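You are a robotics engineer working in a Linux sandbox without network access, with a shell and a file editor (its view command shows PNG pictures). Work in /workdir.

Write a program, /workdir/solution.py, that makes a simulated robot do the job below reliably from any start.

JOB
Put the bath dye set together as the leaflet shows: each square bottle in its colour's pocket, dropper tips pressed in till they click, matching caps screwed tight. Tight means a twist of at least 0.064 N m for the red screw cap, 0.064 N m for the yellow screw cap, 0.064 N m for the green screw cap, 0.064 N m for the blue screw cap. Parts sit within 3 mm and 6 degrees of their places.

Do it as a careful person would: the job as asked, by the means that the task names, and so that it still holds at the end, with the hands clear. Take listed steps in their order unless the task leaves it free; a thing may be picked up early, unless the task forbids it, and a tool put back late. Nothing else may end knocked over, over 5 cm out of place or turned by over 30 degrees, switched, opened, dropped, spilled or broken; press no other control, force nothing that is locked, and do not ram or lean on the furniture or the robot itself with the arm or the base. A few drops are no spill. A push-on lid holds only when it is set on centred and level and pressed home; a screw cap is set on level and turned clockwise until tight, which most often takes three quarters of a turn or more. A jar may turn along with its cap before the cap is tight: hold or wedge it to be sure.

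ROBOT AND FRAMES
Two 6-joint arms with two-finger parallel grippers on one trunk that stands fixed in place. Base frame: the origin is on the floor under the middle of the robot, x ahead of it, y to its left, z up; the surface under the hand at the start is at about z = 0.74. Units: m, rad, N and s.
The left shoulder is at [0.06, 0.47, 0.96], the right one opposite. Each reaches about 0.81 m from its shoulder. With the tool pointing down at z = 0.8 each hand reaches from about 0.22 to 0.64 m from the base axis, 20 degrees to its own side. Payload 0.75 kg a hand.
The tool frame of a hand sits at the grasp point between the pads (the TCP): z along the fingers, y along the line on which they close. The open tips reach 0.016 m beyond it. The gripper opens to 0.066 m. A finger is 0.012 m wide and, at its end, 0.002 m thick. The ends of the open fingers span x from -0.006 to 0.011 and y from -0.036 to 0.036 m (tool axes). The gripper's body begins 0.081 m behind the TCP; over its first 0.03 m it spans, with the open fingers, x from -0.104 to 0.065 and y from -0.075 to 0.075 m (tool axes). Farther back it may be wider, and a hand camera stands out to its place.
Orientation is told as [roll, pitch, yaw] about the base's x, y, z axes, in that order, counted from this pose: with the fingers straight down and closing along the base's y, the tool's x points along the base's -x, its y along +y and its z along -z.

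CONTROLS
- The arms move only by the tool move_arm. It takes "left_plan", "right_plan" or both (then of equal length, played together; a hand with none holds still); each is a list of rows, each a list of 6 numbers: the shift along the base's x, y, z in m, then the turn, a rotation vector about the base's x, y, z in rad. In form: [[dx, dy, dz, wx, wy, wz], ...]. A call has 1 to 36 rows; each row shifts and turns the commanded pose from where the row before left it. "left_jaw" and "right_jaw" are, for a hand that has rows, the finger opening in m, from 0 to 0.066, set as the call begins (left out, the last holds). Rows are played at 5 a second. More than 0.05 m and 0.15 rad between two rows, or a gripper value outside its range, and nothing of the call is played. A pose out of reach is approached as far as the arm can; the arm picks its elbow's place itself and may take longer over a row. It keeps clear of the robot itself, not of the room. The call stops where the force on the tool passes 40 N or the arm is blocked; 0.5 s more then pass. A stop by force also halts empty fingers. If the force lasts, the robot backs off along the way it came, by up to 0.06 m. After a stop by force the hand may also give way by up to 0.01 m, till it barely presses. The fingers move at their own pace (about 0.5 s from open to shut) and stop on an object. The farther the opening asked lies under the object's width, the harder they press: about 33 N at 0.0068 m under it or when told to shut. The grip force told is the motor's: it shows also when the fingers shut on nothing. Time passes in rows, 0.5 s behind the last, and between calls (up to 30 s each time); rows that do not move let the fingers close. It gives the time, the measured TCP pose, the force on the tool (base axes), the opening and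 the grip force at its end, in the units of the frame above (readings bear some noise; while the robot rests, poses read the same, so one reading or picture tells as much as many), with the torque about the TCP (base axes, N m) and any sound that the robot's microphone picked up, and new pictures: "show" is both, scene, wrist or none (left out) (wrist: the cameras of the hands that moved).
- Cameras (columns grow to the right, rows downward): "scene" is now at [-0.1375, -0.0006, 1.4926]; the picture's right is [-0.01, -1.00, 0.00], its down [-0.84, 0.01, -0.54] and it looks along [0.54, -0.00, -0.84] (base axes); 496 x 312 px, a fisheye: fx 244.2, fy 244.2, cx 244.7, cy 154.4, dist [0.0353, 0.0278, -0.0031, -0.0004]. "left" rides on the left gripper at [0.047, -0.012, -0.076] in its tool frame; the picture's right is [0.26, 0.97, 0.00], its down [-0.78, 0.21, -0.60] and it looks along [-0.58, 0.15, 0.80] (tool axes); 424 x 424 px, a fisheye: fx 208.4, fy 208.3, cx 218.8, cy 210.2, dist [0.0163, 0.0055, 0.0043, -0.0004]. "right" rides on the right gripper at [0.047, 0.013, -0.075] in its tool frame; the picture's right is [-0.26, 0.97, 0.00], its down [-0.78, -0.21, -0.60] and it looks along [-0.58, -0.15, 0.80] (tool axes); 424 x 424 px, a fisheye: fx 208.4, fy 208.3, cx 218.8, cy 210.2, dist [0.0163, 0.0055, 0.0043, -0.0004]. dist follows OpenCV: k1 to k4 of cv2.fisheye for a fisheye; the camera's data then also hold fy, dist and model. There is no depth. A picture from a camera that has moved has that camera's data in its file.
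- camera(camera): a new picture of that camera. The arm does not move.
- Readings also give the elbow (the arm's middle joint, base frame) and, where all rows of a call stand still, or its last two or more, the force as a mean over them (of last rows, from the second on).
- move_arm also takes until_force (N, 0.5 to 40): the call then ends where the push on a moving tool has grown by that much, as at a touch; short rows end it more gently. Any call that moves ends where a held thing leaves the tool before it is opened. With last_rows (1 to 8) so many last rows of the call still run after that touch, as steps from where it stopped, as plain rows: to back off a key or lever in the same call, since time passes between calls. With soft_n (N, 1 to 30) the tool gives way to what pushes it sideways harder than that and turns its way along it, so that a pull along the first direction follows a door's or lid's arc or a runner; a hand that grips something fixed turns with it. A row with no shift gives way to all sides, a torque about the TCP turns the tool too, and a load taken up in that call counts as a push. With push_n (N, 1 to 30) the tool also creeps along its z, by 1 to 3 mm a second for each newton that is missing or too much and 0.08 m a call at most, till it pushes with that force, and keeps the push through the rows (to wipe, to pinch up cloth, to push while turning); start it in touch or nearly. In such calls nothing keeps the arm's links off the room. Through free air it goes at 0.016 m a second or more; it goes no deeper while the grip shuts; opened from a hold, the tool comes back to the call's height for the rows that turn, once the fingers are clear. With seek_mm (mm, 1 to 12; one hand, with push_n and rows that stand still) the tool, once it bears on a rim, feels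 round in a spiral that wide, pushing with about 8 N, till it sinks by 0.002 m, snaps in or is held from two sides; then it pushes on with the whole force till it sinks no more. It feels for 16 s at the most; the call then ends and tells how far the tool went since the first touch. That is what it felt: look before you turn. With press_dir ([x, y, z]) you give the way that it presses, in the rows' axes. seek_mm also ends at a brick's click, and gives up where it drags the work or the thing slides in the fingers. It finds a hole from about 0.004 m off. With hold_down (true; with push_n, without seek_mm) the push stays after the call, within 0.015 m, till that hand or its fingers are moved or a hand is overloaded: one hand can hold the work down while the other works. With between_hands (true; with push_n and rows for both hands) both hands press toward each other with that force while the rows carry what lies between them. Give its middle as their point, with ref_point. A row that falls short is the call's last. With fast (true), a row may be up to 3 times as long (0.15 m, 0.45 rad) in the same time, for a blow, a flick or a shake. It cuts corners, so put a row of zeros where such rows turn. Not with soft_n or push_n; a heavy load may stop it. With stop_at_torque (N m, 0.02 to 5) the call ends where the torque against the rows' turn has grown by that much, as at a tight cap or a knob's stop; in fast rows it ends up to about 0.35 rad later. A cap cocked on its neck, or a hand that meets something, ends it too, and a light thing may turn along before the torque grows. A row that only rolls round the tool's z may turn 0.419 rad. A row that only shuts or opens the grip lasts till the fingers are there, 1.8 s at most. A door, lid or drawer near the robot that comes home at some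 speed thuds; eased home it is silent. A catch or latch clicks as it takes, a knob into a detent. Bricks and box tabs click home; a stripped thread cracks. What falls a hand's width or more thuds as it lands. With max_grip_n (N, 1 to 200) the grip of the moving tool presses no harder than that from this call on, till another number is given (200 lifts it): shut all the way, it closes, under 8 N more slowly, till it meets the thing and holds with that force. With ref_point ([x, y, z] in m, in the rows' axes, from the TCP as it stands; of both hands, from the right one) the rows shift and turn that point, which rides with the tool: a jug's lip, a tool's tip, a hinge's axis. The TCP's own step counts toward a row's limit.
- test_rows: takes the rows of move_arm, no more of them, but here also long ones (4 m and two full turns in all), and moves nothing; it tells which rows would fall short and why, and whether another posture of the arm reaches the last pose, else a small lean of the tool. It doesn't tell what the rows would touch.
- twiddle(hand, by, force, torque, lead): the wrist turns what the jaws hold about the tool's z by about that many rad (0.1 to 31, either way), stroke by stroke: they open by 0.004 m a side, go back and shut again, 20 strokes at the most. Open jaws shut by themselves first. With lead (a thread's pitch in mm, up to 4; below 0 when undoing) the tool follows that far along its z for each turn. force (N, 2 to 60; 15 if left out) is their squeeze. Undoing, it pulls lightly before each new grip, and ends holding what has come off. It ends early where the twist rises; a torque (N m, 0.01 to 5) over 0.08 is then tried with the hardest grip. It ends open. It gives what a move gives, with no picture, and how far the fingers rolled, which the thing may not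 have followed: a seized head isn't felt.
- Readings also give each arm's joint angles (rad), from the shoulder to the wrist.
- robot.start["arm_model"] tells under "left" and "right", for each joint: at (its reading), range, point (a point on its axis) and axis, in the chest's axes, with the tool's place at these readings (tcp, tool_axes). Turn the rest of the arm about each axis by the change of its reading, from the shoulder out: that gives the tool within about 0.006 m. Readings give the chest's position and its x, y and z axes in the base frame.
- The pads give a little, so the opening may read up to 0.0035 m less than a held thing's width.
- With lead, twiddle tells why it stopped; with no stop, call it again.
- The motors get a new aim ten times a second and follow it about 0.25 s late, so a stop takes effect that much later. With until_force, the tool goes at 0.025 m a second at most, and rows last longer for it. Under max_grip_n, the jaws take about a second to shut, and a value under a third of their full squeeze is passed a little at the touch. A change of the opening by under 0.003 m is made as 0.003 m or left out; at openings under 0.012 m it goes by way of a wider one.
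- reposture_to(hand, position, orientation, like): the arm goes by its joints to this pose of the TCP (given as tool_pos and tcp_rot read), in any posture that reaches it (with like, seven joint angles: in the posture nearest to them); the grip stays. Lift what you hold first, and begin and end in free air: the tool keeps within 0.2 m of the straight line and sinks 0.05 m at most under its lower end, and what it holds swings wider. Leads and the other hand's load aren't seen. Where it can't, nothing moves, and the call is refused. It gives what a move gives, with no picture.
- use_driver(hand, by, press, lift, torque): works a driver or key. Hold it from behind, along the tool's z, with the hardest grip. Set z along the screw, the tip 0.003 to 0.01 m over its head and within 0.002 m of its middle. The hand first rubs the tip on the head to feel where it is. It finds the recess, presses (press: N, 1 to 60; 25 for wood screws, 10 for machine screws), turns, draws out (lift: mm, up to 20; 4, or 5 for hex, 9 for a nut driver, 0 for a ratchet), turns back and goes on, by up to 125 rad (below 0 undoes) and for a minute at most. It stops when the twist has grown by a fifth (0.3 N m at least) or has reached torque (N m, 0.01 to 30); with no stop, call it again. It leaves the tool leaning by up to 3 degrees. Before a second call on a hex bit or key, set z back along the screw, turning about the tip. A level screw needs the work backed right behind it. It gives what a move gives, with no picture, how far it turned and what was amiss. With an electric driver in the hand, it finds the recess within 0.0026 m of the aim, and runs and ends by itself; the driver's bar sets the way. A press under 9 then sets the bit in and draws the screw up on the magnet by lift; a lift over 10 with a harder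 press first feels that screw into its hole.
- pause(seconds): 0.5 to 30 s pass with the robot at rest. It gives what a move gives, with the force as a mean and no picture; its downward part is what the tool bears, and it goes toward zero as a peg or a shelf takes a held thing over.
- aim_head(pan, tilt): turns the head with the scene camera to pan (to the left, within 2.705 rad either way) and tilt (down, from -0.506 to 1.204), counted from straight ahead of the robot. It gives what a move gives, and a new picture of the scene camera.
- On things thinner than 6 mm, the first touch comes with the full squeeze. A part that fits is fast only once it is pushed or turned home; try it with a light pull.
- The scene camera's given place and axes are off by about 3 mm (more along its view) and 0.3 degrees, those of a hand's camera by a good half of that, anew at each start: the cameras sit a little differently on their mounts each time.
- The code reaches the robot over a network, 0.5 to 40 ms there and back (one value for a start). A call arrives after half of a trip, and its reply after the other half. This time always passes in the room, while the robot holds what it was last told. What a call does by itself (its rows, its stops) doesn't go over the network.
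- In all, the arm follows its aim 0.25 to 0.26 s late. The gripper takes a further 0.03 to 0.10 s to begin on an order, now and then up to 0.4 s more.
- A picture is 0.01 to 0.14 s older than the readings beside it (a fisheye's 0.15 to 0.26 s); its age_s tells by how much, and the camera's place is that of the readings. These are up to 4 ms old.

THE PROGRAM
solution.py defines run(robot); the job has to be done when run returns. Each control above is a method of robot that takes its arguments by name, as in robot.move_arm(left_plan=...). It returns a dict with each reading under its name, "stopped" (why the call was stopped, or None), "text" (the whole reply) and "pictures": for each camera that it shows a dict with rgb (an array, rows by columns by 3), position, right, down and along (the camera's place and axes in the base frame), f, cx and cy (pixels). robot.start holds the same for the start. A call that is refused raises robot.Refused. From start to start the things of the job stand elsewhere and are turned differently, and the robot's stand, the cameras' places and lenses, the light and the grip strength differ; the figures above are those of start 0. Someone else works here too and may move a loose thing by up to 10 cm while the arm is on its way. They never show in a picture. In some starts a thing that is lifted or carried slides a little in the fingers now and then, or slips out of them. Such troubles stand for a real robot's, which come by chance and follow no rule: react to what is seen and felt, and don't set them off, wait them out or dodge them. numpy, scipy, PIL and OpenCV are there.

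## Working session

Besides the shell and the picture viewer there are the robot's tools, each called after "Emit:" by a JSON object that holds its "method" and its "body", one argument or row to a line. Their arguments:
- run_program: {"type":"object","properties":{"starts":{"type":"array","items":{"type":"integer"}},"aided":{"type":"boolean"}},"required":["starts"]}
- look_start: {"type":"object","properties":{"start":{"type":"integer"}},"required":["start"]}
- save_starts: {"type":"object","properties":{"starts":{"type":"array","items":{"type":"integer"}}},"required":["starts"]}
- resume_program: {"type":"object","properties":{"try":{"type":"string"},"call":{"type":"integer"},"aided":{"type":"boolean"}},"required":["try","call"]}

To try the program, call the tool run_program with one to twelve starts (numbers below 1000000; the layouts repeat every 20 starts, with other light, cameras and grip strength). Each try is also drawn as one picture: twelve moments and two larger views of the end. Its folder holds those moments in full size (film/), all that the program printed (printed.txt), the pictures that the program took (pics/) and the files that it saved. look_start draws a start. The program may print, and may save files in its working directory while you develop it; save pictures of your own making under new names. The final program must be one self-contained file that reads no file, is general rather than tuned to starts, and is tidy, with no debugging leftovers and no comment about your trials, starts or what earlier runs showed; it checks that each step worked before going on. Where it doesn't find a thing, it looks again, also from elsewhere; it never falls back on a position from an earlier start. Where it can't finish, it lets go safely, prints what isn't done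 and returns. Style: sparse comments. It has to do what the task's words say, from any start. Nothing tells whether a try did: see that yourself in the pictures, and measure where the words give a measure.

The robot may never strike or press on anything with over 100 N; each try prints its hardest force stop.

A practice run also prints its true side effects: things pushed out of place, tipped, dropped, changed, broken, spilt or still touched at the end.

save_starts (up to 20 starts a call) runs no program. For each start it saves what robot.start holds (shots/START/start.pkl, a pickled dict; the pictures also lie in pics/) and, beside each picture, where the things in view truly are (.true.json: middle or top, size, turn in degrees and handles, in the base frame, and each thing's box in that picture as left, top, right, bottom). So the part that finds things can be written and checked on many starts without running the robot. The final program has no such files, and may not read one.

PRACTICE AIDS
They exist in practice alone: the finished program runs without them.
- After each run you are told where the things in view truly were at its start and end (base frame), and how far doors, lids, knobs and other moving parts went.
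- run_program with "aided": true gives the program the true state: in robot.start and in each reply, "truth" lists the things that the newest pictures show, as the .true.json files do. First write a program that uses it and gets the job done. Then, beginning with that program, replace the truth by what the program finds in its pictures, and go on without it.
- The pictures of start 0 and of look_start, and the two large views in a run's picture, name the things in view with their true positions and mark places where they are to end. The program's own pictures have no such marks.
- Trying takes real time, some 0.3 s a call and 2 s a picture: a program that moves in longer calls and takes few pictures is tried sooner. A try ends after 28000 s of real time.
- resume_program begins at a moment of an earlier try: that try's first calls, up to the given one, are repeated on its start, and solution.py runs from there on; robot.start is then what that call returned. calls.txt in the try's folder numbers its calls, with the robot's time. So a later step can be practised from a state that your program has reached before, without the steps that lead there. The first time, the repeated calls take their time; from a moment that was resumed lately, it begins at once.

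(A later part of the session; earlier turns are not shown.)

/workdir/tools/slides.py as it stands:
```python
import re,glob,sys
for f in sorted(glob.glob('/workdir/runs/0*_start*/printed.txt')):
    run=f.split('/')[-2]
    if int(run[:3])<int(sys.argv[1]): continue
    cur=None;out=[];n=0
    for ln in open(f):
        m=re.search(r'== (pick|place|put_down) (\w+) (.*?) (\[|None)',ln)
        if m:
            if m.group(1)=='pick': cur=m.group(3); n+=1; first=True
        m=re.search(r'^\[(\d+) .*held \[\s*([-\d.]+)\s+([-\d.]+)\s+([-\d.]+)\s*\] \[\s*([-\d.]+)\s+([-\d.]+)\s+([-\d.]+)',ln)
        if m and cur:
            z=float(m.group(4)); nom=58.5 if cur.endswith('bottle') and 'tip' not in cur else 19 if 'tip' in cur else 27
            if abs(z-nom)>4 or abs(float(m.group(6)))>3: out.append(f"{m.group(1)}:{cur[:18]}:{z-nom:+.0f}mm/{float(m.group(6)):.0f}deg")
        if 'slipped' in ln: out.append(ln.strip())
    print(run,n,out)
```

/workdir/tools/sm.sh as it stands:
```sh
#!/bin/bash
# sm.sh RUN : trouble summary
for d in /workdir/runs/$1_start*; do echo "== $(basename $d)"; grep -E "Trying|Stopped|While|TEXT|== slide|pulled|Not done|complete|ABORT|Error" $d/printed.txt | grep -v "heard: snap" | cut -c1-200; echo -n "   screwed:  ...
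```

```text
[883 1201.0]       bear 0.0 right p [397.47 -30.39 838.15] err [0.28 0.88 1.63] [ 0.08 -0.21  0.92] F [-0.5, -0.8, -0.5] Mz 0.13 gap 27.3 g 14.2 q5 0.66 lag 13.2 strain 0.144
[885 1203.7]    open right p [397.57 -30.59 838.45] F [-2.1, -2.0, 0.7] Mz 0.02 gap 40.2 g 0.0
[885 1203.7]    screwed 13.25
[888 1206.5]    v91 fit sight_stand 328/329 at [391.09  61.82 773.89] moved [-1.54 -0.39  0.56] [-0.03 -0.03 -0.01]
[888 1206.5]       cap rate 0.80 [-0.4  0.4  1.7]
[888 1206.5]    v91 fit sight_cap 115/156 at [394.54 -31.48 813.6 ] moved [-0.06  0.4   1.47] [-0.25 -0.28  0.  ]
[888 1206.5]    cap height 1.5
[888 1206.5]    tightened blue screw cap [0.394, -0.034, 0.833] y-105 t0
[890 1210.5]    match 0.83 [389.  62. 774.] yaw -90.0
[890 1210.5]    v92 fit find_stand 266/293 at [390.73  61.66 773.87] moved [ 1.73 -0.34 -0.13] [-0.11 -0.06 -2.71]
[890 1210.5] SNAP return
[890 1210.5] == slide [390.73  61.66 774.  ] yaw -92.7 [[390.73  69.26 774.  ]
 [440.62  69.26 774.  ]]
[893 1219.0]    v93 fit sight_stand 307/307 at [392.02  60.86 774.49] moved [ 1.29 -0.8   0.49] [ 0.13  0.03 -0.38]
[896 1222.8]    v94 fit sight_stand 197/197 at [391.84  60.63 774.41] moved [-0.17 -0.22 -0.08] [-0.01  0.01 -0.03]
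[897 1223.9]    settled left p [400.29  87.49 825.52] err [-0.55 -0.26 -0.95] [-0.02 -0.19 -0.4 ] F [5.9, -5.3, -2.1] Mz 0.0 gap 46.7 g 0.0
[899 1226.7]    shut left p [400.24  88.14 805.08] F [-1.5, 1.1, 6.1] Mz -0.02 gap 33.1 g 33.5
[904 1232.4]    dragged left p [397.68  96.03 808.21] err [-1.06 -0.75  1.93] [-0.75 -0.05  0.03] F [-5.6, -0.5, 0.9] Mz 0.1 gap 33.1 g 32.8
[910 1243.9]    dragged left p [449.31  96.24 807.55] err [ 0.67 -0.54  1.28] [-1.33  0.51 -1.96] F [-0.3, -14.4, 0.3] Mz -0.17 gap 33.1 g 32.7
[912 1245.8]    open left p [446.61  97.11 804.1 ] F [5.3, -3.8, -0.8] Mz -0.05 gap 45.1 g 0.1
[915 1251.8]    match 0.85 [436.53  71.21 774.  ] yaw -96.0
[915 1251.8]    v95 fit find_stand 263/297 at [435.83  70.53 773.99] moved [-0.69 -0.68 -0.01] [ 0.02 -0.   -1.88]
[915 1251.8]    pulled [435.83  70.53 774.  ] yaw -97.9 dye stand [0.436, 0.068, 0.757] y-98 t0; bottle tray [0.362, 0.378, 0.745] y-85 t0; cap tray [0.421, -0.247, 0.748] y-100 t0
The set is complete.
[915 1251.8] max rss MB 145 cpu 74.155430621
[915 1251.8] END pictures 97

start 22: the program ran to its end; ended at 1058 s after 829 calls; force stops 0; side effects: none; picture: runs/032_start22/film.png
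truly, at the start (base frame, m): dye stand middle [0.337, -0.031, 0.757], turned -89.0 degrees; red stock bottle middle [0.252, 0.257, 0.782], turned -87.0 degrees; yellow stock bottle middle [0.253, 0.389, 0.782], turned -95.0 degrees; green stock bottle middle [0.252, 0.191, 0.782], turned -86.0 degrees; blue stock bottle middle [0.253, 0.323, 0.782], turned -92.0 degrees; dropper tip middle [0.358, -0.242, 0.764], turned -85.0 degrees; red screw cap middle [0.3, -0.301, 0.764], turned -85.0 degrees; dropper tip middle [0.363, -0.298, 0.764], turned -85.0 degrees; yellow screw cap middle [0.311, -0.421, 0.764], turned -85.0 degrees; dropper tip middle [0.368, -0.353, 0.764], turned -85.0 degrees; green screw cap middle [0.295, -0.242, 0.764], turned -85.0 degrees; dropper tip middle [0.373, -0.409, 0.764], turned -85.0 degrees; blue screw cap middle [0.306, -0.361, 0.764], turned -85.0 degrees; cap tray middle [0.331, -0.329, 0.748], turned -85.0 degrees; spare cup middle [0.515, -0.06, 0.763], turned -90.0 degrees; spare cup middle [0.53, 0.04, 0.763], turned -90.0 degrees
truly, at the end (base frame, m): dye stand middle [0.337, -0.031, 0.757], turned -89.0 degrees; red stock bottle middle [0.344, 0.062, 0.788], turned -2.0 degrees; yellow stock bottle middle [0.345, 0.0, 0.788], turned -92.0 degrees; green stock bottle middle [0.345, -0.062, 0.788], turned -2.0 degrees; blue stock bottle middle [0.346, -0.124, 0.788], turned -2.0 degrees; dropper tip middle [0.346, -0.124, 0.834], turned -82.0 degrees; red screw cap middle [0.344, 0.062, 0.833], turned 93.0 degrees; yellow screw cap middle [0.345, 0.0, 0.833], turned -78.0 degrees; dropper tip middle [0.345, 0.0, 0.834], turned -83.0 degrees; green screw cap middle [0.345, -0.062, 0.833], turned -86.0 degrees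; blue screw cap middle [0.346, -0.124, 0.833], turned -87.0 degrees; bottle tray middle [0.253, 0.29, 0.745], turned -90.0 degrees; cap tray middle [0.333, -0.328, 0.748], turned -85.0 degrees; dye set leaflet middle [0.465, 0.33, 0.873], turned -90.0 degrees; measuring jug middle [0.515, -0.225, 0.812], turned -90.0 degrees; drying tray middle [0.532, -0.475, 0.747], turned -90.0 degrees
6.8 g 12.1 q5 1.01 lag 9.0 strain 0.074
[804 1025.4]       bear 0.0 right p [ 356.82 -126.55  839.42] err [-0.08 -0.24  1.45] [0.02 0.05 0.42] F [-1.5, -3.2, -0.4] Mz 0.03 gap 26.8 g 12.4 q5 1.27 lag 3.9 strain 0.038
[805 1026.4]       bear 0.0 right p [ 356.64 -126.66  839.41] err [-0.12 -0.14  1.47] [-0.1   0.11  1.08] F [-0.9, -1.8, 0.2] Mz 0.15 gap 26.8 g 11.9 q5 1.51 lag 14.6 strain 0.162
[807 1028.3]    open right p [ 356.17 -127.12  839.76] F [-0.5, -0.5, -1.0] Mz -0.01 gap 39.6 g 0.1
[808 1031.1]       bear 0 right p [ 357.22 -125.82  840.05] err [ 0.33 -0.48  2.11] [ 0.01 -0.04 -0.6 ] F [-0.3, -0.9, 1.0] Mz -0.01 gap 39.6 g 0.1 q5 0.27 lag -14.4 strain -0.091
[809 1032.0]    settled right p [ 356.15 -124.64  836.65] err [-0.7   0.64 -1.29] [ 0.01 -0.04 -0.13] F [-0.8, -1.1, 1.8] Mz 0.0 gap 39.6 g 0.1
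[811 1035.3]    shut right p [ 355.68 -125.17  836.01] F [1.3, 0.9, -0.2] Mz -0.01 gap 27.2 g 10.9
[812 1036.8]       bear 0.0 right p [ 355.3  -125.27  835.91] err [-1.67  0.23 -2.03] [-0.26  0.13  1.16] F [0.1, 0.3, -2.2] Mz 0.17 gap 26.4 g 12.3 q5 0.43 lag 8.7 strain 0.137
[814 1038.6]    open right p [ 355.2  -125.38  835.89] F [1.6, 1.1, 0.5] Mz 0.04 gap 39.6 g 0.1
[815 1041.0]       bear 0 right p [ 356.47 -125.67  836.13] err [ 0.24 -0.81 -1.81] [ 0.1   0.34 -0.14] F [1.6, 1.5, -1.3] Mz 0.0 gap 39.6 g 0.0 q5 -0.58 lag -2.3 strain -0.014
[817 1042.9]    settled right p [ 355.57 -124.96  838.66] err [-0.6  -0.12  0.72] [ 0.09 -0.06 -0.04] F [-1.1, -2.1, 0.0] Mz 0.07 gap 39.6 g 0.0
[819 1046.3]    shut right p [ 354.99 -125.58  837.62] F [1.8, 3.0, 0.8] Mz 0.04 gap 26.4 g 12.4
[820 1047.3]       bear 0.0 right p [ 354.77 -126.84  837.77] err [-1.65 -1.93 -0.17] [-0.31  0.26  1.47] F [-4.7, -3.0, 0.9] Mz 0.23 gap 27.0 g 14.5 q5 -0.42 lag 20.7 strain 0.239
[822 1049.2]    open right p [ 354.67 -126.96  837.66] F [2.3, 2.7, 0.6] Mz 0.01 gap 39.8 g 0.0
[822 1049.2]    screwed 13.25
[825 1051.9]    v82 fit sight_stand 160/161 at [346.43 -33.21 775.43] moved [-0.85 -0.25  0.48] [-0.17  0.06  0.09]
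[825 1051.9]       cap rate 0.66 [ 0.4  0.4 -1. ]
[825 1051.9]    v82 fit sight_cap 101/156 at [ 355.04 -125.77  814.23] moved [-0.3   0.16  0.55] [ 0.04 -0.12 -0.  ]
[825 1051.9]    cap height 0.6
[825 1051.9]    tightened blue screw cap [0.346, -0.124, 0.833] y-87 t0
[827 1053.9]    open right p [ 352.87 -127.41  887.42] F [-0.3, -0.4, -1.5] Mz 0.03 gap 52.0 g 0.1
The set is complete.
[829 1058.2] max rss MB 145 cpu 59.554917345
[829 1058.2] END pictures 84

start 38: the program ran to its end; ended at 1220 s after 899 calls; force stops 0; side effects: none; picture: runs/032_start38/film.png
truly, at the start (base frame, m): dye stand middle [0.385, 0.13, 0.757], turned -90.0 degrees; red stock bottle middle [0.291, 0.405, 0.782], turned -93.0 degrees; yellow stock bottle middle [0.304, 0.537, 0.782], turned -101.0 degrees; green stock bottle middle [0.284, 0.34, 0.782], turned -92.0 degrees; blue stock bottle middle [0.297, 0.471, 0.782], turned -98.0 degrees; dropper tip middle [0.364, -0.072, 0.764], turned -95.0 degrees; red screw cap middle [0.297, -0.12, 0.764], turned -95.0 degrees; dropper tip middle [0.359, -0.128, 0.764], turned -95.0 degrees; yellow screw cap middle [0.286, -0.24, 0.764], turned -95.0 degrees; dropper tip middle [0.354, -0.184, 0.764], turned -95.0 degrees; green screw cap middle [0.302, -0.061, 0.764], turned -95.0 degrees; dropper tip middle [0.349, -0.24, 0.764], turned -95.0 degrees; blue screw cap middle [0.291, -0.18, 0.764], turned -95.0 degrees; cap tray middle [0.322, -0.153, 0.748], turned -95.0 degrees; spare cup middle [0.515, 0.09, 0.763], turned -90.0 degrees; spare cup middle [0.53, 0.19, 0.763], turned -90.0 degrees
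truly, at the end (base frame, m): dye stand middle [0.385, 0.13, 0.757], turned -90.0 degrees; red stock bottle middle [0.393, 0.223, 0.788], turned -93.0 degrees; yellow stock bottle middle [0.393, 0.161, 0.788], turned -93.0 degrees; green stock bottle middle [0.393, 0.099, 0.788], turned 177.0 degrees; blue stock bottle middle [0.393, 0.037, 0.788], turned 178.0 degrees; red screw cap middle [0.393, 0.223, 0.833], turned 126.0 degrees; yellow screw cap middle [0.393, 0.161, 0.833], turned 81.0 degrees; green screw cap middle [0.393, 0.099, 0.833], turned -99.0 degrees; blue screw cap middle [0.393, 0.037, 0.833], turned 82.0 degrees; bottle tray middle [0.294, 0.438, 0.745], turned -96.0 degrees; dye set leaflet middle [0.465, 0.48, 0.873], turned -90.0 degrees; cap tray middle [0.321, -0.154, 0.748], turned -95.0 degrees; drying tray middle [0.532, -0.325, 0.747], turned -90.0 degrees; bath bomb middle [0.56, -0.405, 0.768], turned -90.0 degrees; bath bomb middle [0.575, -0.33, 0.768], turned -90.0 degrees; spare cup middle [0.53, 0.19, 0.763], turned -90.0 degrees
truly, parts that move: lamp head turns from 0 (shut) to 45 (open) degrees: 0.2 at the start, 0.2 to 0.2 on the way, 0.2 at the end
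1  5.96] [-0.43 -0.24  0.3 ] F [-3.3, 3.3, -0.8] Mz 0.02 gap 26.9 g 12.6 q5 -0.86 lag 0.3 strain 0.012
[874 1186.0]       bear 0.0 left p [397.67  32.86 841.26] err [-0.2  -2.83  2.78] [-0.49 -0.33  0.39] F [-2.0, 0.8, -0.8] Mz 0.11 gap 26.9 g 13.1 q5 -1.10 lag 3.2 strain 0.074
[875 1186.9]       bear 0.0 left p [397.08  33.26 840.65] err [-0.6  -2.57  2.29] [-0.45 -0.26  0.79] F [-2.1, 2.5, -2.9] Mz 0.11 gap 26.9 g 11.5 q5 -1.35 lag 10.2 strain 0.116
[877 1188.8]    open left p [397.65  31.24 840.89] F [2.3, -3.3, 0.7] Mz 0.0 gap 39.6 g 0.0
[878 1192.0]       bear 0 left p [399.18  33.57 842.68] err [ 0.14 -2.3   4.32] [-0.42 -0.5  -0.66] F [0.6, -2.3, 0.5] Mz 0.0 gap 39.6 g 0.2 q5 0.15 lag -14.3 strain -0.086
[879 1193.0]    settled left p [398.61  35.07 838.45] err [-0.49 -0.85  0.09] [ 0.13 -0.21 -0.05] F [-3.9, 5.5, 0.7] Mz 0.01 gap 39.6 g 0.1
[881 1196.5]    shut left p [398.5   34.26 837.45] F [1.6, -0.6, 0.0] Mz 0.03 gap 26.6 g 12.4
[882 1197.4]       bear 0.0 left p [398.4   34.57 837.64] err [-0.51 -1.19 -0.68] [ 0.11 -0.16  1.04] F [-3.0, 2.4, -0.2] Mz 0.21 gap 26.6 g 13.0 q5 -0.01 lag 17.4 strain 0.209
[884 1199.3]    open left p [399.18  33.57 838.85] F [-3.1, 3.7, -0.2] Mz -0.02 gap 39.6 g 0.1
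[885 1202.2]       bear 0 left p [400.3   35.08 838.04] err [ 1.   -1.79 -0.28] [-0.14 -0.24 -0.47] F [2.6, -4.9, -0.2] Mz -0.03 gap 39.6 g 0.0 q5 1.23 lag -11.5 strain -0.084
[887 1204.0]    settled left p [399.42  36.7  837.51] err [ 0.14 -0.24 -0.81] [0.09 0.06 0.13] F [4.6, -6.1, -3.7] Mz 0.0 gap 39.6 g 0.1
[889 1207.5]    shut left p [400.12  36.69 838.23] F [0.0, 0.2, 0.4] Mz -0.01 gap 27.4 g 10.9
[890 1208.6]       bear 0.0 left p [399.62  36.48 838.04] err [ 0.28 -0.22 -0.28] [ 0.12 -0.19  0.86] F [0.7, -0.1, 0.1] Mz 0.12 gap 26.9 g 9.0 q5 1.07 lag 12.2 strain 0.133
[892 1210.5]    open left p [400.22  36.26 838.27] F [0.5, -0.9, -1.3] Mz 0.0 gap 39.6 g 0.0
[892 1210.5]    screwed 13.0
[895 1213.2]    v88 fit sight_stand 322/324 at [390.63 129.92 774.73] moved [-0.1  -0.07 -0.04] [-0.    0.01  0.08]
[895 1213.2]       cap rate 0.79 [-0.4  0.4 -1. ]
[895 1213.2]    v88 fit sight_cap 103/154 at [397.96  36.98 813.75] moved [-0.41  0.47  0.46] [-0.41 -0.3   0.  ]
[895 1213.2]    cap height 0.5
[895 1213.2]    tightened blue screw cap [0.393, 0.037, 0.833] y82 t0
[897 1215.3]    open left p [398.36  38.77 888.46] F [5.2, -6.2, 0.3] Mz -0.06 gap 51.6 g 0.1
The set is complete.
[899 1220.1] max rss MB 135 cpu 63.177286879
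[899 1220.1] END pictures 90
```

```bash
cd /workdir; tools/sm.sh 032 | cut -c1-170; python3 tools/slides.py 032 | tail -20
```

```text
== 032_start0
The set is complete.
   screwed: 13.75 1.6 13.5 1.7 12.875 0.7 13.0 -1.0 
== 032_start10
Trying again: the blue bottle did not come down on the table.
Trying again: the blue bottle did not come down on the table.
Trying again: the blue bottle did not come down on the table.
Trying again: the blue bottle did not come down on the table.
The set is complete.
   screwed: 13.5 2.4 12.875 -0.8 13.125 1.3 13.25 1.2 
== 032_start13
[33 58.2] == slide [516.81  28.17 774.  ] yaw -89.8 [[429.64  28.17 774.  ]
[58 99.8]    pulled [432.05   3.32 774.  ] yaw -87.9 dye stand [0.428, -0.001, 0.757] y-88 t0; bottle tray [0.443, 0.359, 0.745] y-86 t0; cap tray [0.479, -0.273, 0.748] 
[851 1137.3] == slide [431.73   3.4  774.  ] yaw -87.8 [[431.73  24.34 774.  ]
[877 1184.8]    pulled [493.38  23.25 774.  ] yaw -92.0 dye stand [0.489, 0.018, 0.757] y-92 t0; bottle tray [0.443, 0.359, 0.745] y-86 t0; cap tray [0.481, -0.273, 0.748
The set is complete.
   screwed: 13.0 -0.6 13.25 0.3 13.0 0.7 13.0 0.7 
== 032_start14
[33 56.2] == slide [438.42 128.81 774.  ] yaw -89.6 [[438.42 138.62 774.  ]
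[56 89.6]    pulled [410.07 136.62 774.  ] yaw -89.2 dye stand [0.407, 0.138, 0.757] y-90 t0; bottle tray [0.312, 0.425, 0.745] y-83 t0; cap tray [0.345, -0.205, 0.748] y
Trying again: the fingers missed the dropper tip of the red bottle.
The set is complete.
   screwed: 13.5 0.5 12.875 0.6 12.875 -0.9 13.5 0.8 
== 032_start17
[33 60.0] == slide [485.68  25.46 774.  ] yaw -95.3 [[485.68   3.9  774.  ]
[55 99.3]    pulled [400.62   3.32 774.  ] yaw -88.6 dye stand [0.396, 0.004, 0.757] y-89 t0; bottle tray [0.389, 0.355, 0.745] y-91 t0; cap tray [0.388, -0.293, 0.748] y
Trying again: the dropper tip of the blue bottle is not where it was.
[866 1193.2] == slide [400.34   3.28 774.  ] yaw -88.6 [[400.34  30.05 774.  ]
[893 1240.9]    pulled [480.28  23.98 774.  ] yaw -91.6 dye stand [0.475, 0.024, 0.757] y-93 t0; bottle tray [0.389, 0.355, 0.745] y-91 t0; cap tray [0.39, -0.292, 0.748]
The set is complete.
   screwed: 13.25 1.0 12.875 0.9 12.875 0.4 13.0 1.0 
== 032_start19
[33 60.1] == slide [475.79  76.64 774.  ] yaw -91.2 [[396.54  76.64 774.  ]
[59 102.0]    pulled [389.01  60.43 774.  ] yaw -90.0 dye stand [0.39, 0.061, 0.757] y-90 t0; bottle tray [0.379, 0.372, 0.745] y-98 t0; cap tray [0.423, -0.246, 0.748] y
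[113 173.2] move_arm TEXT stopped in row 6 (left hand): the held thing left the tool; the commanded pose is now the measured one
Trying again: the left arm was stopped: stopped in row 6 (left hand): the held thing left the tool; the commanded pose is now the measured one.
[132 201.8] move_arm TEXT stopped in row 6 (left hand): the held thing left the tool; the commanded pose is now the measured one
Trying again: the left arm was stopped: stopped in row 6 (left hand): the held thing left the tool; the commanded pose is now the measured one.
[901 1256.6] == slide [388.67  60.33 774.  ] yaw -90.0 [[388.67  77.53 774.  ]
[926 1302.2]    pulled [473.98  78.88 774.  ] yaw -94.7 dye stand [0.476, 0.08, 0.757] y-95 t0; bottle tray [0.38, 0.372, 0.745] y-98 t0; cap tray [0.425, -0.246, 0.748] 
The set is complete.
   screwed: 12.875 -1.0 13.0 -0.9 13.0 0.6 13.375 -0.3 
== 032_start22
The set is complete.
   screwed: 13.625 0.7 12.875 2.2 13.5 1.5 13.25 0.6 
== 032_start26
[33 57.2] == slide [440.06  72.94 774.  ] yaw -92.2 [[440.06  63.13 774.  ]
[60 98.2]    pulled [391.17  61.53 774.  ] yaw -93.0 dye stand [0.391, 0.059, 0.757] y-93 t0; bottle tray [0.362, 0.378, 0.745] y-85 t0; cap tray [0.42, -0.247, 0.748] y-
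[890 1210.5] == slide [390.73  61.66 774.  ] yaw -92.7 [[390.73  69.26 774.  ]
[915 1251.8]    pulled [435.83  70.53 774.  ] yaw -97.9 dye stand [0.436, 0.068, 0.757] y-98 t0; bottle tray [0.362, 0.378, 0.745] y-85 t0; cap tray [0.421, -0.247, 0.748
The set is complete.
   screwed: 13.125 1.8 13.125 -0.3 13.0 1.1 13.25 1.5 
== 032_start38
The set is complete.
   screwed: 13.25 0.4 12.875 0.5 13.25 -0.4 13.0 0.5 
== 032_start8
The set is complete.
   screwed: 12.875 -0.7 13.25 0.3 12.875 2.0 13.0 0.9 
032_start0 19 []
032_start10 18 ['58:red bottle:+7mm/-0deg', '62:red bottle:+7mm/-0deg', '112:yellow bottle:-3mm/-17deg', '220:blue bottle:+6mm/-19deg', '228:blue bottle:+6mm/-19deg', '238:blue bottle:+6mm/-19deg', '247:blue bottle:+13mm/-19deg', '259:blue bottle:+13mm/-19deg']
032_start13 18 []
032_start14 21 ['110:yellow bottle:+4mm/0deg', '114:yellow bottle:+4mm/0deg']
032_start17 19 []
032_start19 21 []
032_start22 16 []
032_start26 19 []
032_start38 20 []
032_start8 20 ['109:yellow bottle:-2mm/17deg', '214:blue bottle:-2mm/-17deg', '475:dropper tip of the:+5mm/-0deg']
```

View /workdir/runs/032_start17/film.png

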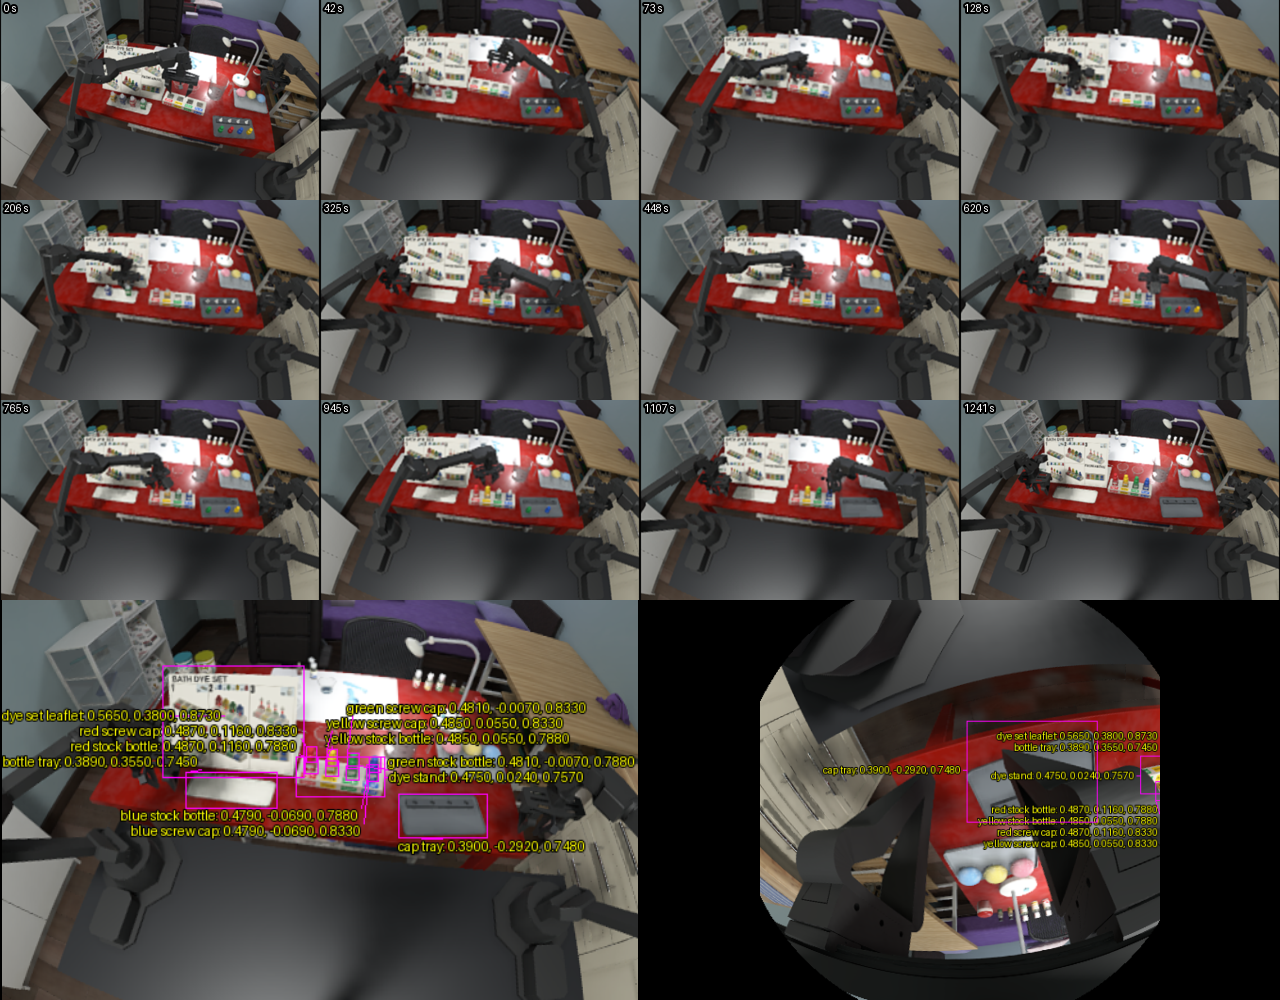

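```bash
cd /workdir && awk '/^\[9[0-9] |^\[1[0-5][0-9] |^Trying/' runs/032_start19/printed.txt | grep -v "step foot" | cut -c1-230 | head -70
```

```text
[96 151.7]    lowered left 6.9 left p [399.32 152.02 809.29] err [ 1.4  -1.    6.94] [0.37 0.7  0.1 ] F [-4.5, 2.0, 12.2] Mz 0.03 gap 33.0 g 27.6
[98 153.4]    open left p [399.63 152.1  809.8 ] F [-2.8, 3.4, -1.1] Mz 0.05 gap 47.1 g 0.0
[99 155.0] SNAP yellow bottle
[99 155.0] == pick left yellow bottle [397.42 470.02 744.  ] yaw 70.0
[102 159.5]       scan bottle yellow 0.018 [(0.79, [398.0, 470.0])]
[102 159.5]    v19 fit sight 244/303 at [397.87 470.61 743.51] moved [-0.33  0.59 -0.49] [ 0.45  0.12 -3.46]
[102 159.5]       in tool [ 44.27  -0.5  127.83] yellow stock bottle [0.394, 0.47, 0.782] y-103 t0
[103 161.7]    settled left p [398.16 465.8  843.49] err [ 1.08 -1.5  -0.02] [-0.15  0.03 -0.25] F [-5.1, 0.0, 1.1] Mz 0.01 gap 52.2 g 0.1
[105 162.7]       scan bottle yellow 0.005 [(0.73, [399.0, 470.0])]
[105 162.7]    v20 fit sight 203/260 at [397.54 470.68 744.38] moved [-0.33  0.07  0.87] [0.03 0.1  0.2 ]
[105 162.7]       in tool [ 3.63 -2.44 99.12] 
[106 164.7]       start foot err [-0.2   2.23  8.19] sag [-5.69 19.32  4.42  4.61  1.33 -9.55] play [ 2.78 18.68  8.66  3.36  3.93  3.37]
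[110 167.7]    lowered left -1.2 left p [395.91 467.47 801.71] err [-0.85  0.1  -1.17] [-0.61  0.68  0.03] F [-2.6, 0.2, 1.3] Mz -0.02 gap 52.2 g 0.1
[111 169.2]    shut left p [395.91 467.47 801.41] F [-0.9, 0.6, 5.4] Mz 0.0 gap 33.3 g 28.2
[112 170.8] == place left yellow bottle [397.54 470.68 744.38] yaw -103.3
[113 173.2] move_arm TEXT stopped in row 6 (left hand): the held thing left the tool; the commanded pose is now the measured one
Trying again: the left arm was stopped: stopped in row 6 (left hand): the held thing left the tool; the commanded pose is now the measured one.
[115 176.4] SNAP yellow bottle
[118 180.9]       scan bottle yellow 0.18 [(0.79, [390.0, 469.0])]
[118 180.9]    noted [('yellow bottle', [390.0, 469.0]), ('green bottle', [367.0, 274.0]), ('blue bottle', [389.0, 406.0])]
[118 180.9] == pick left yellow bottle [390.45 469.08 744.  ] yaw 70.0
[119 183.8]    open left p [426.78 435.43 943.63] F [-3.6, -0.4, -0.8] Mz -0.03 gap 51.9 g 0.1
[122 189.1]       scan bottle yellow 0.018 [(0.8, [389.0, 468.0])]
[122 189.1]    v22 fit sight 240/303 at [389.09 469.34 743.28] moved [ 0.13  1.01 -0.72] [ 0.41 -0.01  1.7 ]
[122 189.1]       in tool [ 48.29  -0.23 124.63] yellow stock bottle [0.385, 0.469, 0.782] y-108 t0
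[123 191.0]    settled left p [387.48 465.91 843.09] err [-0.53 -0.2  -0.2 ] [ 0.05  0.13 -0.13] F [-3.9, -0.2, 1.9] Mz -0.01 gap 51.9 g 0.0
[125 192.1]       scan bottle yellow 0.005 [(0.73, [389.0, 469.0])]
[125 192.1]    v23 fit sight 206/259 at [388.53 469.41 744.64] moved [-0.56  0.07  1.36] [0.1  0.2  0.15]
[125 192.1]       in tool [ 2.98 -0.68 98.57] 
[126 194.0]       start foot err [-0.12  0.68  7.91] sag [-0.33 17.65  4.04  2.7   3.66  1.24] play [ 2.78 18.54  8.65  3.37  3.96  3.31]
[129 196.3]    lowered left 0.5 left p [388.27 466.74 803.68] err [0.8  0.56 0.53] [-0.15  0.14  0.04] F [-1.9, -0.4, 2.3] Mz 0.03 gap 51.9 g 0.1
[130 197.8]    shut left p [388.65 466.24 803.77] F [-2.0, -0.5, 4.1] Mz 0.04 gap 33.0 g 27.2
[131 199.4] == place left yellow bottle [388.53 469.41 744.64] yaw -108.2
[132 201.8] move_arm TEXT stopped in row 6 (left hand): the held thing left the tool; the commanded pose is now the measured one
Trying again: the left arm was stopped: stopped in row 6 (left hand): the held thing left the tool; the commanded pose is now the measured one.
[134 205.0] SNAP yellow bottle
[137 209.7]       scan bottle yellow 0.18 [(0.8, [380.0, 465.0])]
[137 209.7]    noted [('yellow bottle', [380.0, 465.0]), ('green bottle', [367.0, 274.0]), ('blue bottle', [389.0, 406.0])]
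[137 209.7] == pick left yellow bottle [380.11 465.02 744.  ] yaw 60.0
[138 212.7]    open left p [421.38 413.57 944.81] F [-3.5, 0.3, -0.7] Mz 0.01 gap 51.9 g 0.1
[141 217.3]       scan bottle yellow 0.018 [(0.8, [379.0, 464.0])]
[141 217.3]    v25 fit sight 225/307 at [378.68 464.83 743.27] moved [ 0.05  0.56 -0.73] [-0.17 -0.09  2.73]
[141 217.3]       in tool [ 33.18  -0.36 123.19] yellow stock bottle [0.375, 0.465, 0.782] y-117 t0
[142 218.9]    settled left p [380.02 469.05 843.08] err [-0.22  1.19 -0.19] [ 0.34  0.47 -0.26] F [1.3, 0.9, 2.6] Mz 0.01 gap 51.9 g 0.1
[144 220.0]       scan bottle yellow 0.005 [(0.82, [379.0, 465.0])]
[144 220.0]    v26 fit sight 200/259 at [379.   464.88 743.83] moved [0.32 0.05 0.56] [ 0.12 -0.06  0.19]
[144 220.0]       in tool [ 3.95 -2.14 98.53] 
[145 222.1]       start foot err [ 0.12 -0.33  8.02] sag [-1.22 20.08  1.63  0.74  5.49 -1.3 ] play [ 2.75 18.44  8.61  3.21  4.01  3.26]
[149 225.1]    lowered left -0.9 left p [379.99 468.09 801.48] err [-0.55  0.18 -0.86] [0.01 0.25 0.14] F [-1.8, -0.7, 2.6] Mz -0.05 gap 51.9 g 0.1
[150 226.7]    shut left p [381.3  468.25 801.4 ] F [-2.5, 0.6, 3.6] Mz 0.03 gap 33.3 g 28.2
[151 228.2] == place left yellow bottle [379.   464.88 743.83] yaw 62.9
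[155 237.9]    v27 fit sight_load 96/186 at [397.83  92.34 795.14] moved [ 0.21  0.06 -0.39] [-0.25  0.05  0.01]
[155 237.9]    v27 fit sight_load 120/182 at [397.87  93.12 796.12] moved [0.24 0.85 0.59] [-0.43  0.07  0.02]
[155 237.9]       held [ 4.05  0.22 57.05] [ 0.06 -0.43 -0.02] | yellow stock bottle [0.397, 0.095, 0.833] y89 t2
[155 237.9]    v27 fit sight_stand 247/256 at [391.87  60.06 774.7 ] moved [-0.5  -0.11  0.31] [ 0.22 -0.2  -0.16]
[155 237.9]       off centre [0. 0.]
[157 240.2]    settled left p [399.27  86.98 839.51] err [-0.46  0.49 -1.17] [0.2  0.12 0.14] F [1.4, -2.4, 1.2] Mz -0.01 gap 33.3 g 28.3
[159 241.2]    v28 fit sight_load 119/182 at [398.99  91.81 781.88] moved [-0.03  0.19  0.18] [ 0.05 -0.02  0.01]
[159 241.2]    v28 fit sight_load 119/182 at [398.97  91.78 781.87] moved [-0.05  0.16  0.17] [ 0.03 -0.01  0.02]
[159 241.2]       held [ 4.24  0.18 56.87] [ 0.05 -0.38 -0.03] | yellow stock bottle [0.398, 0.093, 0.818] y89 t1
[159 241.2]    v28 fit sight_stand 237/243 at [391.6   59.83 774.25] moved [-0.27 -0.23 -0.45] [ 0.09 -0.19 -0.  ]
[159 241.2]       off centre [0. 0.]
[159 241.2]    settled left p [398.97  86.98 838.71] err [-0.32  0.96 -0.41] [0.16 0.3  0.15] F [0.5, -0.8, 1.5] Mz -0.04 gap 33.3 g 28.2
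[159 241.2]       start foot err [-0.65  1.08 36.6 ] sag [-1.59 25.44  4.12  1.48  1.15 -2.39] play [ 2.75 18.37  8.65  3.28  4.23  3.26]
```

```bash
cd /workdir && awk '/^\[2[0-6][0-9] |^Trying/' runs/032_start10/printed.txt | cut -c1-230 | head -90
```

```text
[205 220.8]       scan bottle blue 0.018 [(0.82, [225.0, 452.0])]
[205 220.8]    v27 fit sight 253/303 at [224.33 451.97 743.06] moved [-0.81  0.08 -0.94] [-0.08 -0.02  1.61]
[205 220.8]       in tool [  9.49   2.4  127.36] blue stock bottle [0.22, 0.451, 0.782] y-88 t0
[208 224.2]    settled left p [230.39 451.33 842.02] err [-0.15 -0.82  0.41] [ 0.05  0.02 -0.01] F [-1.3, 0.3, -3.8] Mz 0.04 gap 52.2 g 0.1
[210 225.2]       scan bottle blue 0.005 [(0.79, [224.0, 452.0])]
[210 225.2]    v28 fit sight 202/291 at [224.12 451.89 742.75] moved [-0.22 -0.08 -0.31] [0.02 0.06 0.17]
[210 225.2]       in tool [-23.12   1.04  97.49] 
[211 227.2]       start foot err [-2.26  0.66  7.22] sag [-8.45  5.39  4.3  -0.18  3.31 -5.71] play [ 3.14 14.75  5.26  3.    4.61  2.64]
[212 227.9]       step foot err [0.5  0.87 5.03] [-0.22 -0.56 -0.07] F [0.4, 0.1, 2.0] q-aim [-8.09 -4.83  4.47 -9.13  1.44  1.34]
[213 228.6]       step foot err [0.56 0.89 2.12] [-0.25 -0.44 -0.14] F [-0.5, 0.4, 2.9] q-aim [-8.5  -6.02  4.4  -8.72  6.3  -1.12]
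[214 229.3]       step foot err [ 1.51  0.66 -0.98] [-0.17 -0.6  -0.32] F [0.9, 0.5, 2.3] q-aim [ -5.62  -3.76   4.36 -11.05  -1.59   1.18]
[214 229.3]    lowered left -1.0 left p [231.73 452.76 798.85] err [ 1.41  0.68 -0.95] [-0.17 -0.6  -0.32] F [0.9, 0.5, 2.3] Mz -0.02 gap 52.2 g 0.1
[215 230.9]    shut left p [231.67 452.29 798.73] F [1.0, 0.7, 4.2] Mz 0.01 gap 32.9 g 32.9
[216 232.4] == put_down left blue bottle [224.12 451.89 742.75] yaw 1.8
[220 239.1]    v29 fit sight_load 42/141 at [250.19   4.47 762.71] moved [-0.02  0.05 -0.39] [ 0.01  0.01 -0.02]
[220 239.1]    v29 fit sight_load 88/180 at [247.89   4.17 755.22] moved [-2.32 -0.25 -7.88] [ 0.11 -1.45  0.  ]
[220 239.1]       held [-8.92 -0.36 64.15] [ -0.11 -18.64  -0.04] | blue stock bottle [0.246, 0.005, 0.779] y-91 t2
[221 240.3]       start foot err [-5.49 -3.74 23.21] sag [3.89 0.29 9.16 7.5  4.28 7.37] play [ 3.15 14.75  5.32  2.92  4.66  2.61]
[222 241.0]       step foot err [-4.7  -3.56 23.09] [-0.25 -0.35 -0.01] F [-5.1, 2.5, 15.8] q-aim [  7.92 -12.99   6.5   25.85   3.62   2.78]
[222 241.0]    lowered left 23.1 left p [262.96   1.2  818.8 ] err [-5.09 -3.28 23.16] [-0.25 -0.35 -0.01] F [-5.1, 2.5, 15.8] Mz 0.06 gap 20.0 g 33.0
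Trying again: the blue bottle did not come down on the table.
[224 243.6] SNAP blue bottle
[224 243.6] == put_down left blue bottle [224.12 451.89 742.75] yaw 1.8
[228 247.0]    v30 fit sight_load 53/174 at [260.31   5.23 764.07] moved [ 0.03 -0.08 -1.93] [ 0.02 -0.06  0.  ]
[228 247.0]    v30 fit sight_load 90/190 at [259.6    5.23 758.22] moved [-0.68 -0.08 -7.78] [ 0.03 -0.4   0.02]
[228 247.0]       held [-8.92 -0.36 64.15] [ -0.11 -18.64  -0.04] | blue stock bottle [0.257, 0.007, 0.789] y-99 t2
[229 248.5]       start foot err [ 1.03  0.67 22.62] sag [-4.33  6.94 17.6   3.01  1.83 -0.25] play [ 3.32 15.04  5.34  2.86  4.77  2.66]
[230 249.2]       step foot err [ 0.8  -1.17 22.51] [-0.73  0.18  0.13] F [0.4, 1.9, 10.4] q-aim [ -4.24 -12.23  16.35  -0.19   3.93   4.22]
[230 249.2]    lowered left 22.5 left p [269.05   4.15 818.1 ] err [ 1.   -0.33 22.46] [-0.73  0.18  0.13] F [0.4, 1.9, 10.4] Mz -0.06 gap 19.2 g 33.1
Trying again: the blue bottle did not come down on the table.
[232 251.9] SNAP blue bottle
[232 251.9] == put_down left blue bottle [224.12 451.89 742.75] yaw 1.8
[238 261.9]    v31 fit sight_load 70/177 at [251.86  -0.08 770.75] moved [ 0.18  0.12 -0.87] [-0.03  0.1  -0.01]
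[238 261.9]    v31 fit sight_load 96/192 at [252.08  -0.32 763.16] moved [ 0.4  -0.11 -8.46] [-0.    0.34  0.02]
[238 261.9]       held [-8.92 -0.36 64.15] [ -0.11 -18.64  -0.04] | blue stock bottle [0.252, 0.002, 0.794] y80 t1
[239 263.5]       start foot err [-0.54 -3.82 24.11] sag [ 2.46 -1.55 22.6   1.42 -5.44 -6.94] play [ 3.32 15.18  5.44  2.81  4.82  2.68]
[240 264.2]       step foot err [ 0.29 -3.25 24.11] [-0.42 -0.49  0.22] F [-3.1, 2.4, 7.8] q-aim [  4.73 -13.86  14.55   0.94 -10.8   -1.11]
[240 264.2]    lowered left 24.1 left p [243.69   0.69 819.64] err [-0.26 -2.83 24.01] [-0.42 -0.49  0.22] F [-3.1, 2.4, 7.8] Mz -0.1 gap 19.2 g 33.7
Trying again: the blue bottle did not come down on the table.
[242 266.9] SNAP blue bottle
[242 266.9] == put_down left blue bottle [224.12 451.89 742.75] yaw 1.8
[247 270.3]    v32 fit sight_load 65/176 at [260.65   3.53 767.87] moved [ 0.11  0.18 -1.  ] [-0.04  0.14 -0.01]
[247 270.3]    v32 fit sight_load 96/191 at [260.96   3.33 760.79] moved [ 0.42 -0.02 -8.08] [-0.    0.36  0.02]
[247 270.3]       held [-11.13  -0.36  71.94] [ -0.11 -19.    -0.06] | blue stock bottle [0.261, 0.005, 0.791] y80 t0
[248 271.6]       start foot err [ 0.25 -1.78 17.06] sag [-3.73 17.24 10.86  2.29 -6.43 -4.95] play [ 3.35 15.39  5.43  2.81  4.77  2.73]
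[249 272.3]       step foot err [-0.71  0.57 16.2 ] [0.24 0.21 0.07] F [-0.9, 2.6, 3.4] q-aim [-2.9   0.76 12.09  2.08 -9.43 -1.36]
[250 273.0]       step foot err [ 0.57 -0.37 16.06] [ 0.13 -0.24  0.02] F [-2.5, 4.4, 6.6] q-aim [-1.18 -4.03 11.58 -0.08  2.5  -4.02]
[250 273.0]    lowered left 16.1 left p [243.37   2.97 819.64] err [ 0.27 -0.54 16.  ] [ 0.13 -0.24  0.02] F [-2.5, 4.4, 6.6] Mz 0.05 gap 19.2 g 33.7
Trying again: the blue bottle did not come down on the table.
[252 275.6] SNAP blue bottle
[252 275.6] == put_down left blue bottle [224.12 451.89 742.75] yaw 1.8
[259 288.8]    v33 fit sight_load 94/192 at [255.99   2.77 769.97] moved [ 0.06  0.13 -2.01] [ 0.02 -0.07 -0.01]
[259 288.8]    v33 fit sight_load 79/194 at [255.49   2.4  770.36] moved [-0.43 -0.24 -1.62] [ 0.13 -0.27 -0.01]
[259 288.8]       held [-11.13  -0.36  71.94] [ -0.11 -19.    -0.06] | blue stock bottle [0.254, 0.004, 0.803] y-78 t1
[260 290.2]       start foot err [-0.26  0.48 18.91] sag [-0.98 14.54 14.64 -4.49 -2.51 -1.8 ] play [ 3.35 15.48  5.49  2.83  4.77  2.79]
[261 290.9]       step foot err [-1.38  0.08 16.82] [-0.07  0.14 -0.2 ] F [-0.8, 1.4, 0.8] q-aim [ -1.16   1.99  14.62  -1.72   3.84 -10.28]
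[262 291.7]       step foot err [-0.06 -0.78 15.33] [-0.23 -0.05 -0.02] F [-0.9, 2.0, 1.4] q-aim [-1.86 -0.61 14.74  1.73  2.51 -7.18]
[263 292.4]       step foot err [ 0.68 -2.09 14.64] [-0.44 -0.26  0.07] F [-0.5, 0.2, 6.6] q-aim [-1.16 -5.15 14.62 -0.26 -1.94 -2.5 ]
[263 292.4]    lowered left 14.6 left p [268.03   7.95 818.29] err [ 0.35 -1.53 14.65] [-0.44 -0.26  0.07] F [-0.5, 0.2, 6.6] Mz -0.06 gap 19.2 g 32.9
[265 294.2]    open left p [268.12   8.06 818.16] F [0.9, -1.9, 0.5] Mz -0.07 gap 52.2 g 0.1
[266 295.7] SNAP blue bottle
[266 295.7] == pick left blue bottle [256.68   1.91 740.  ] yaw 22.9
```

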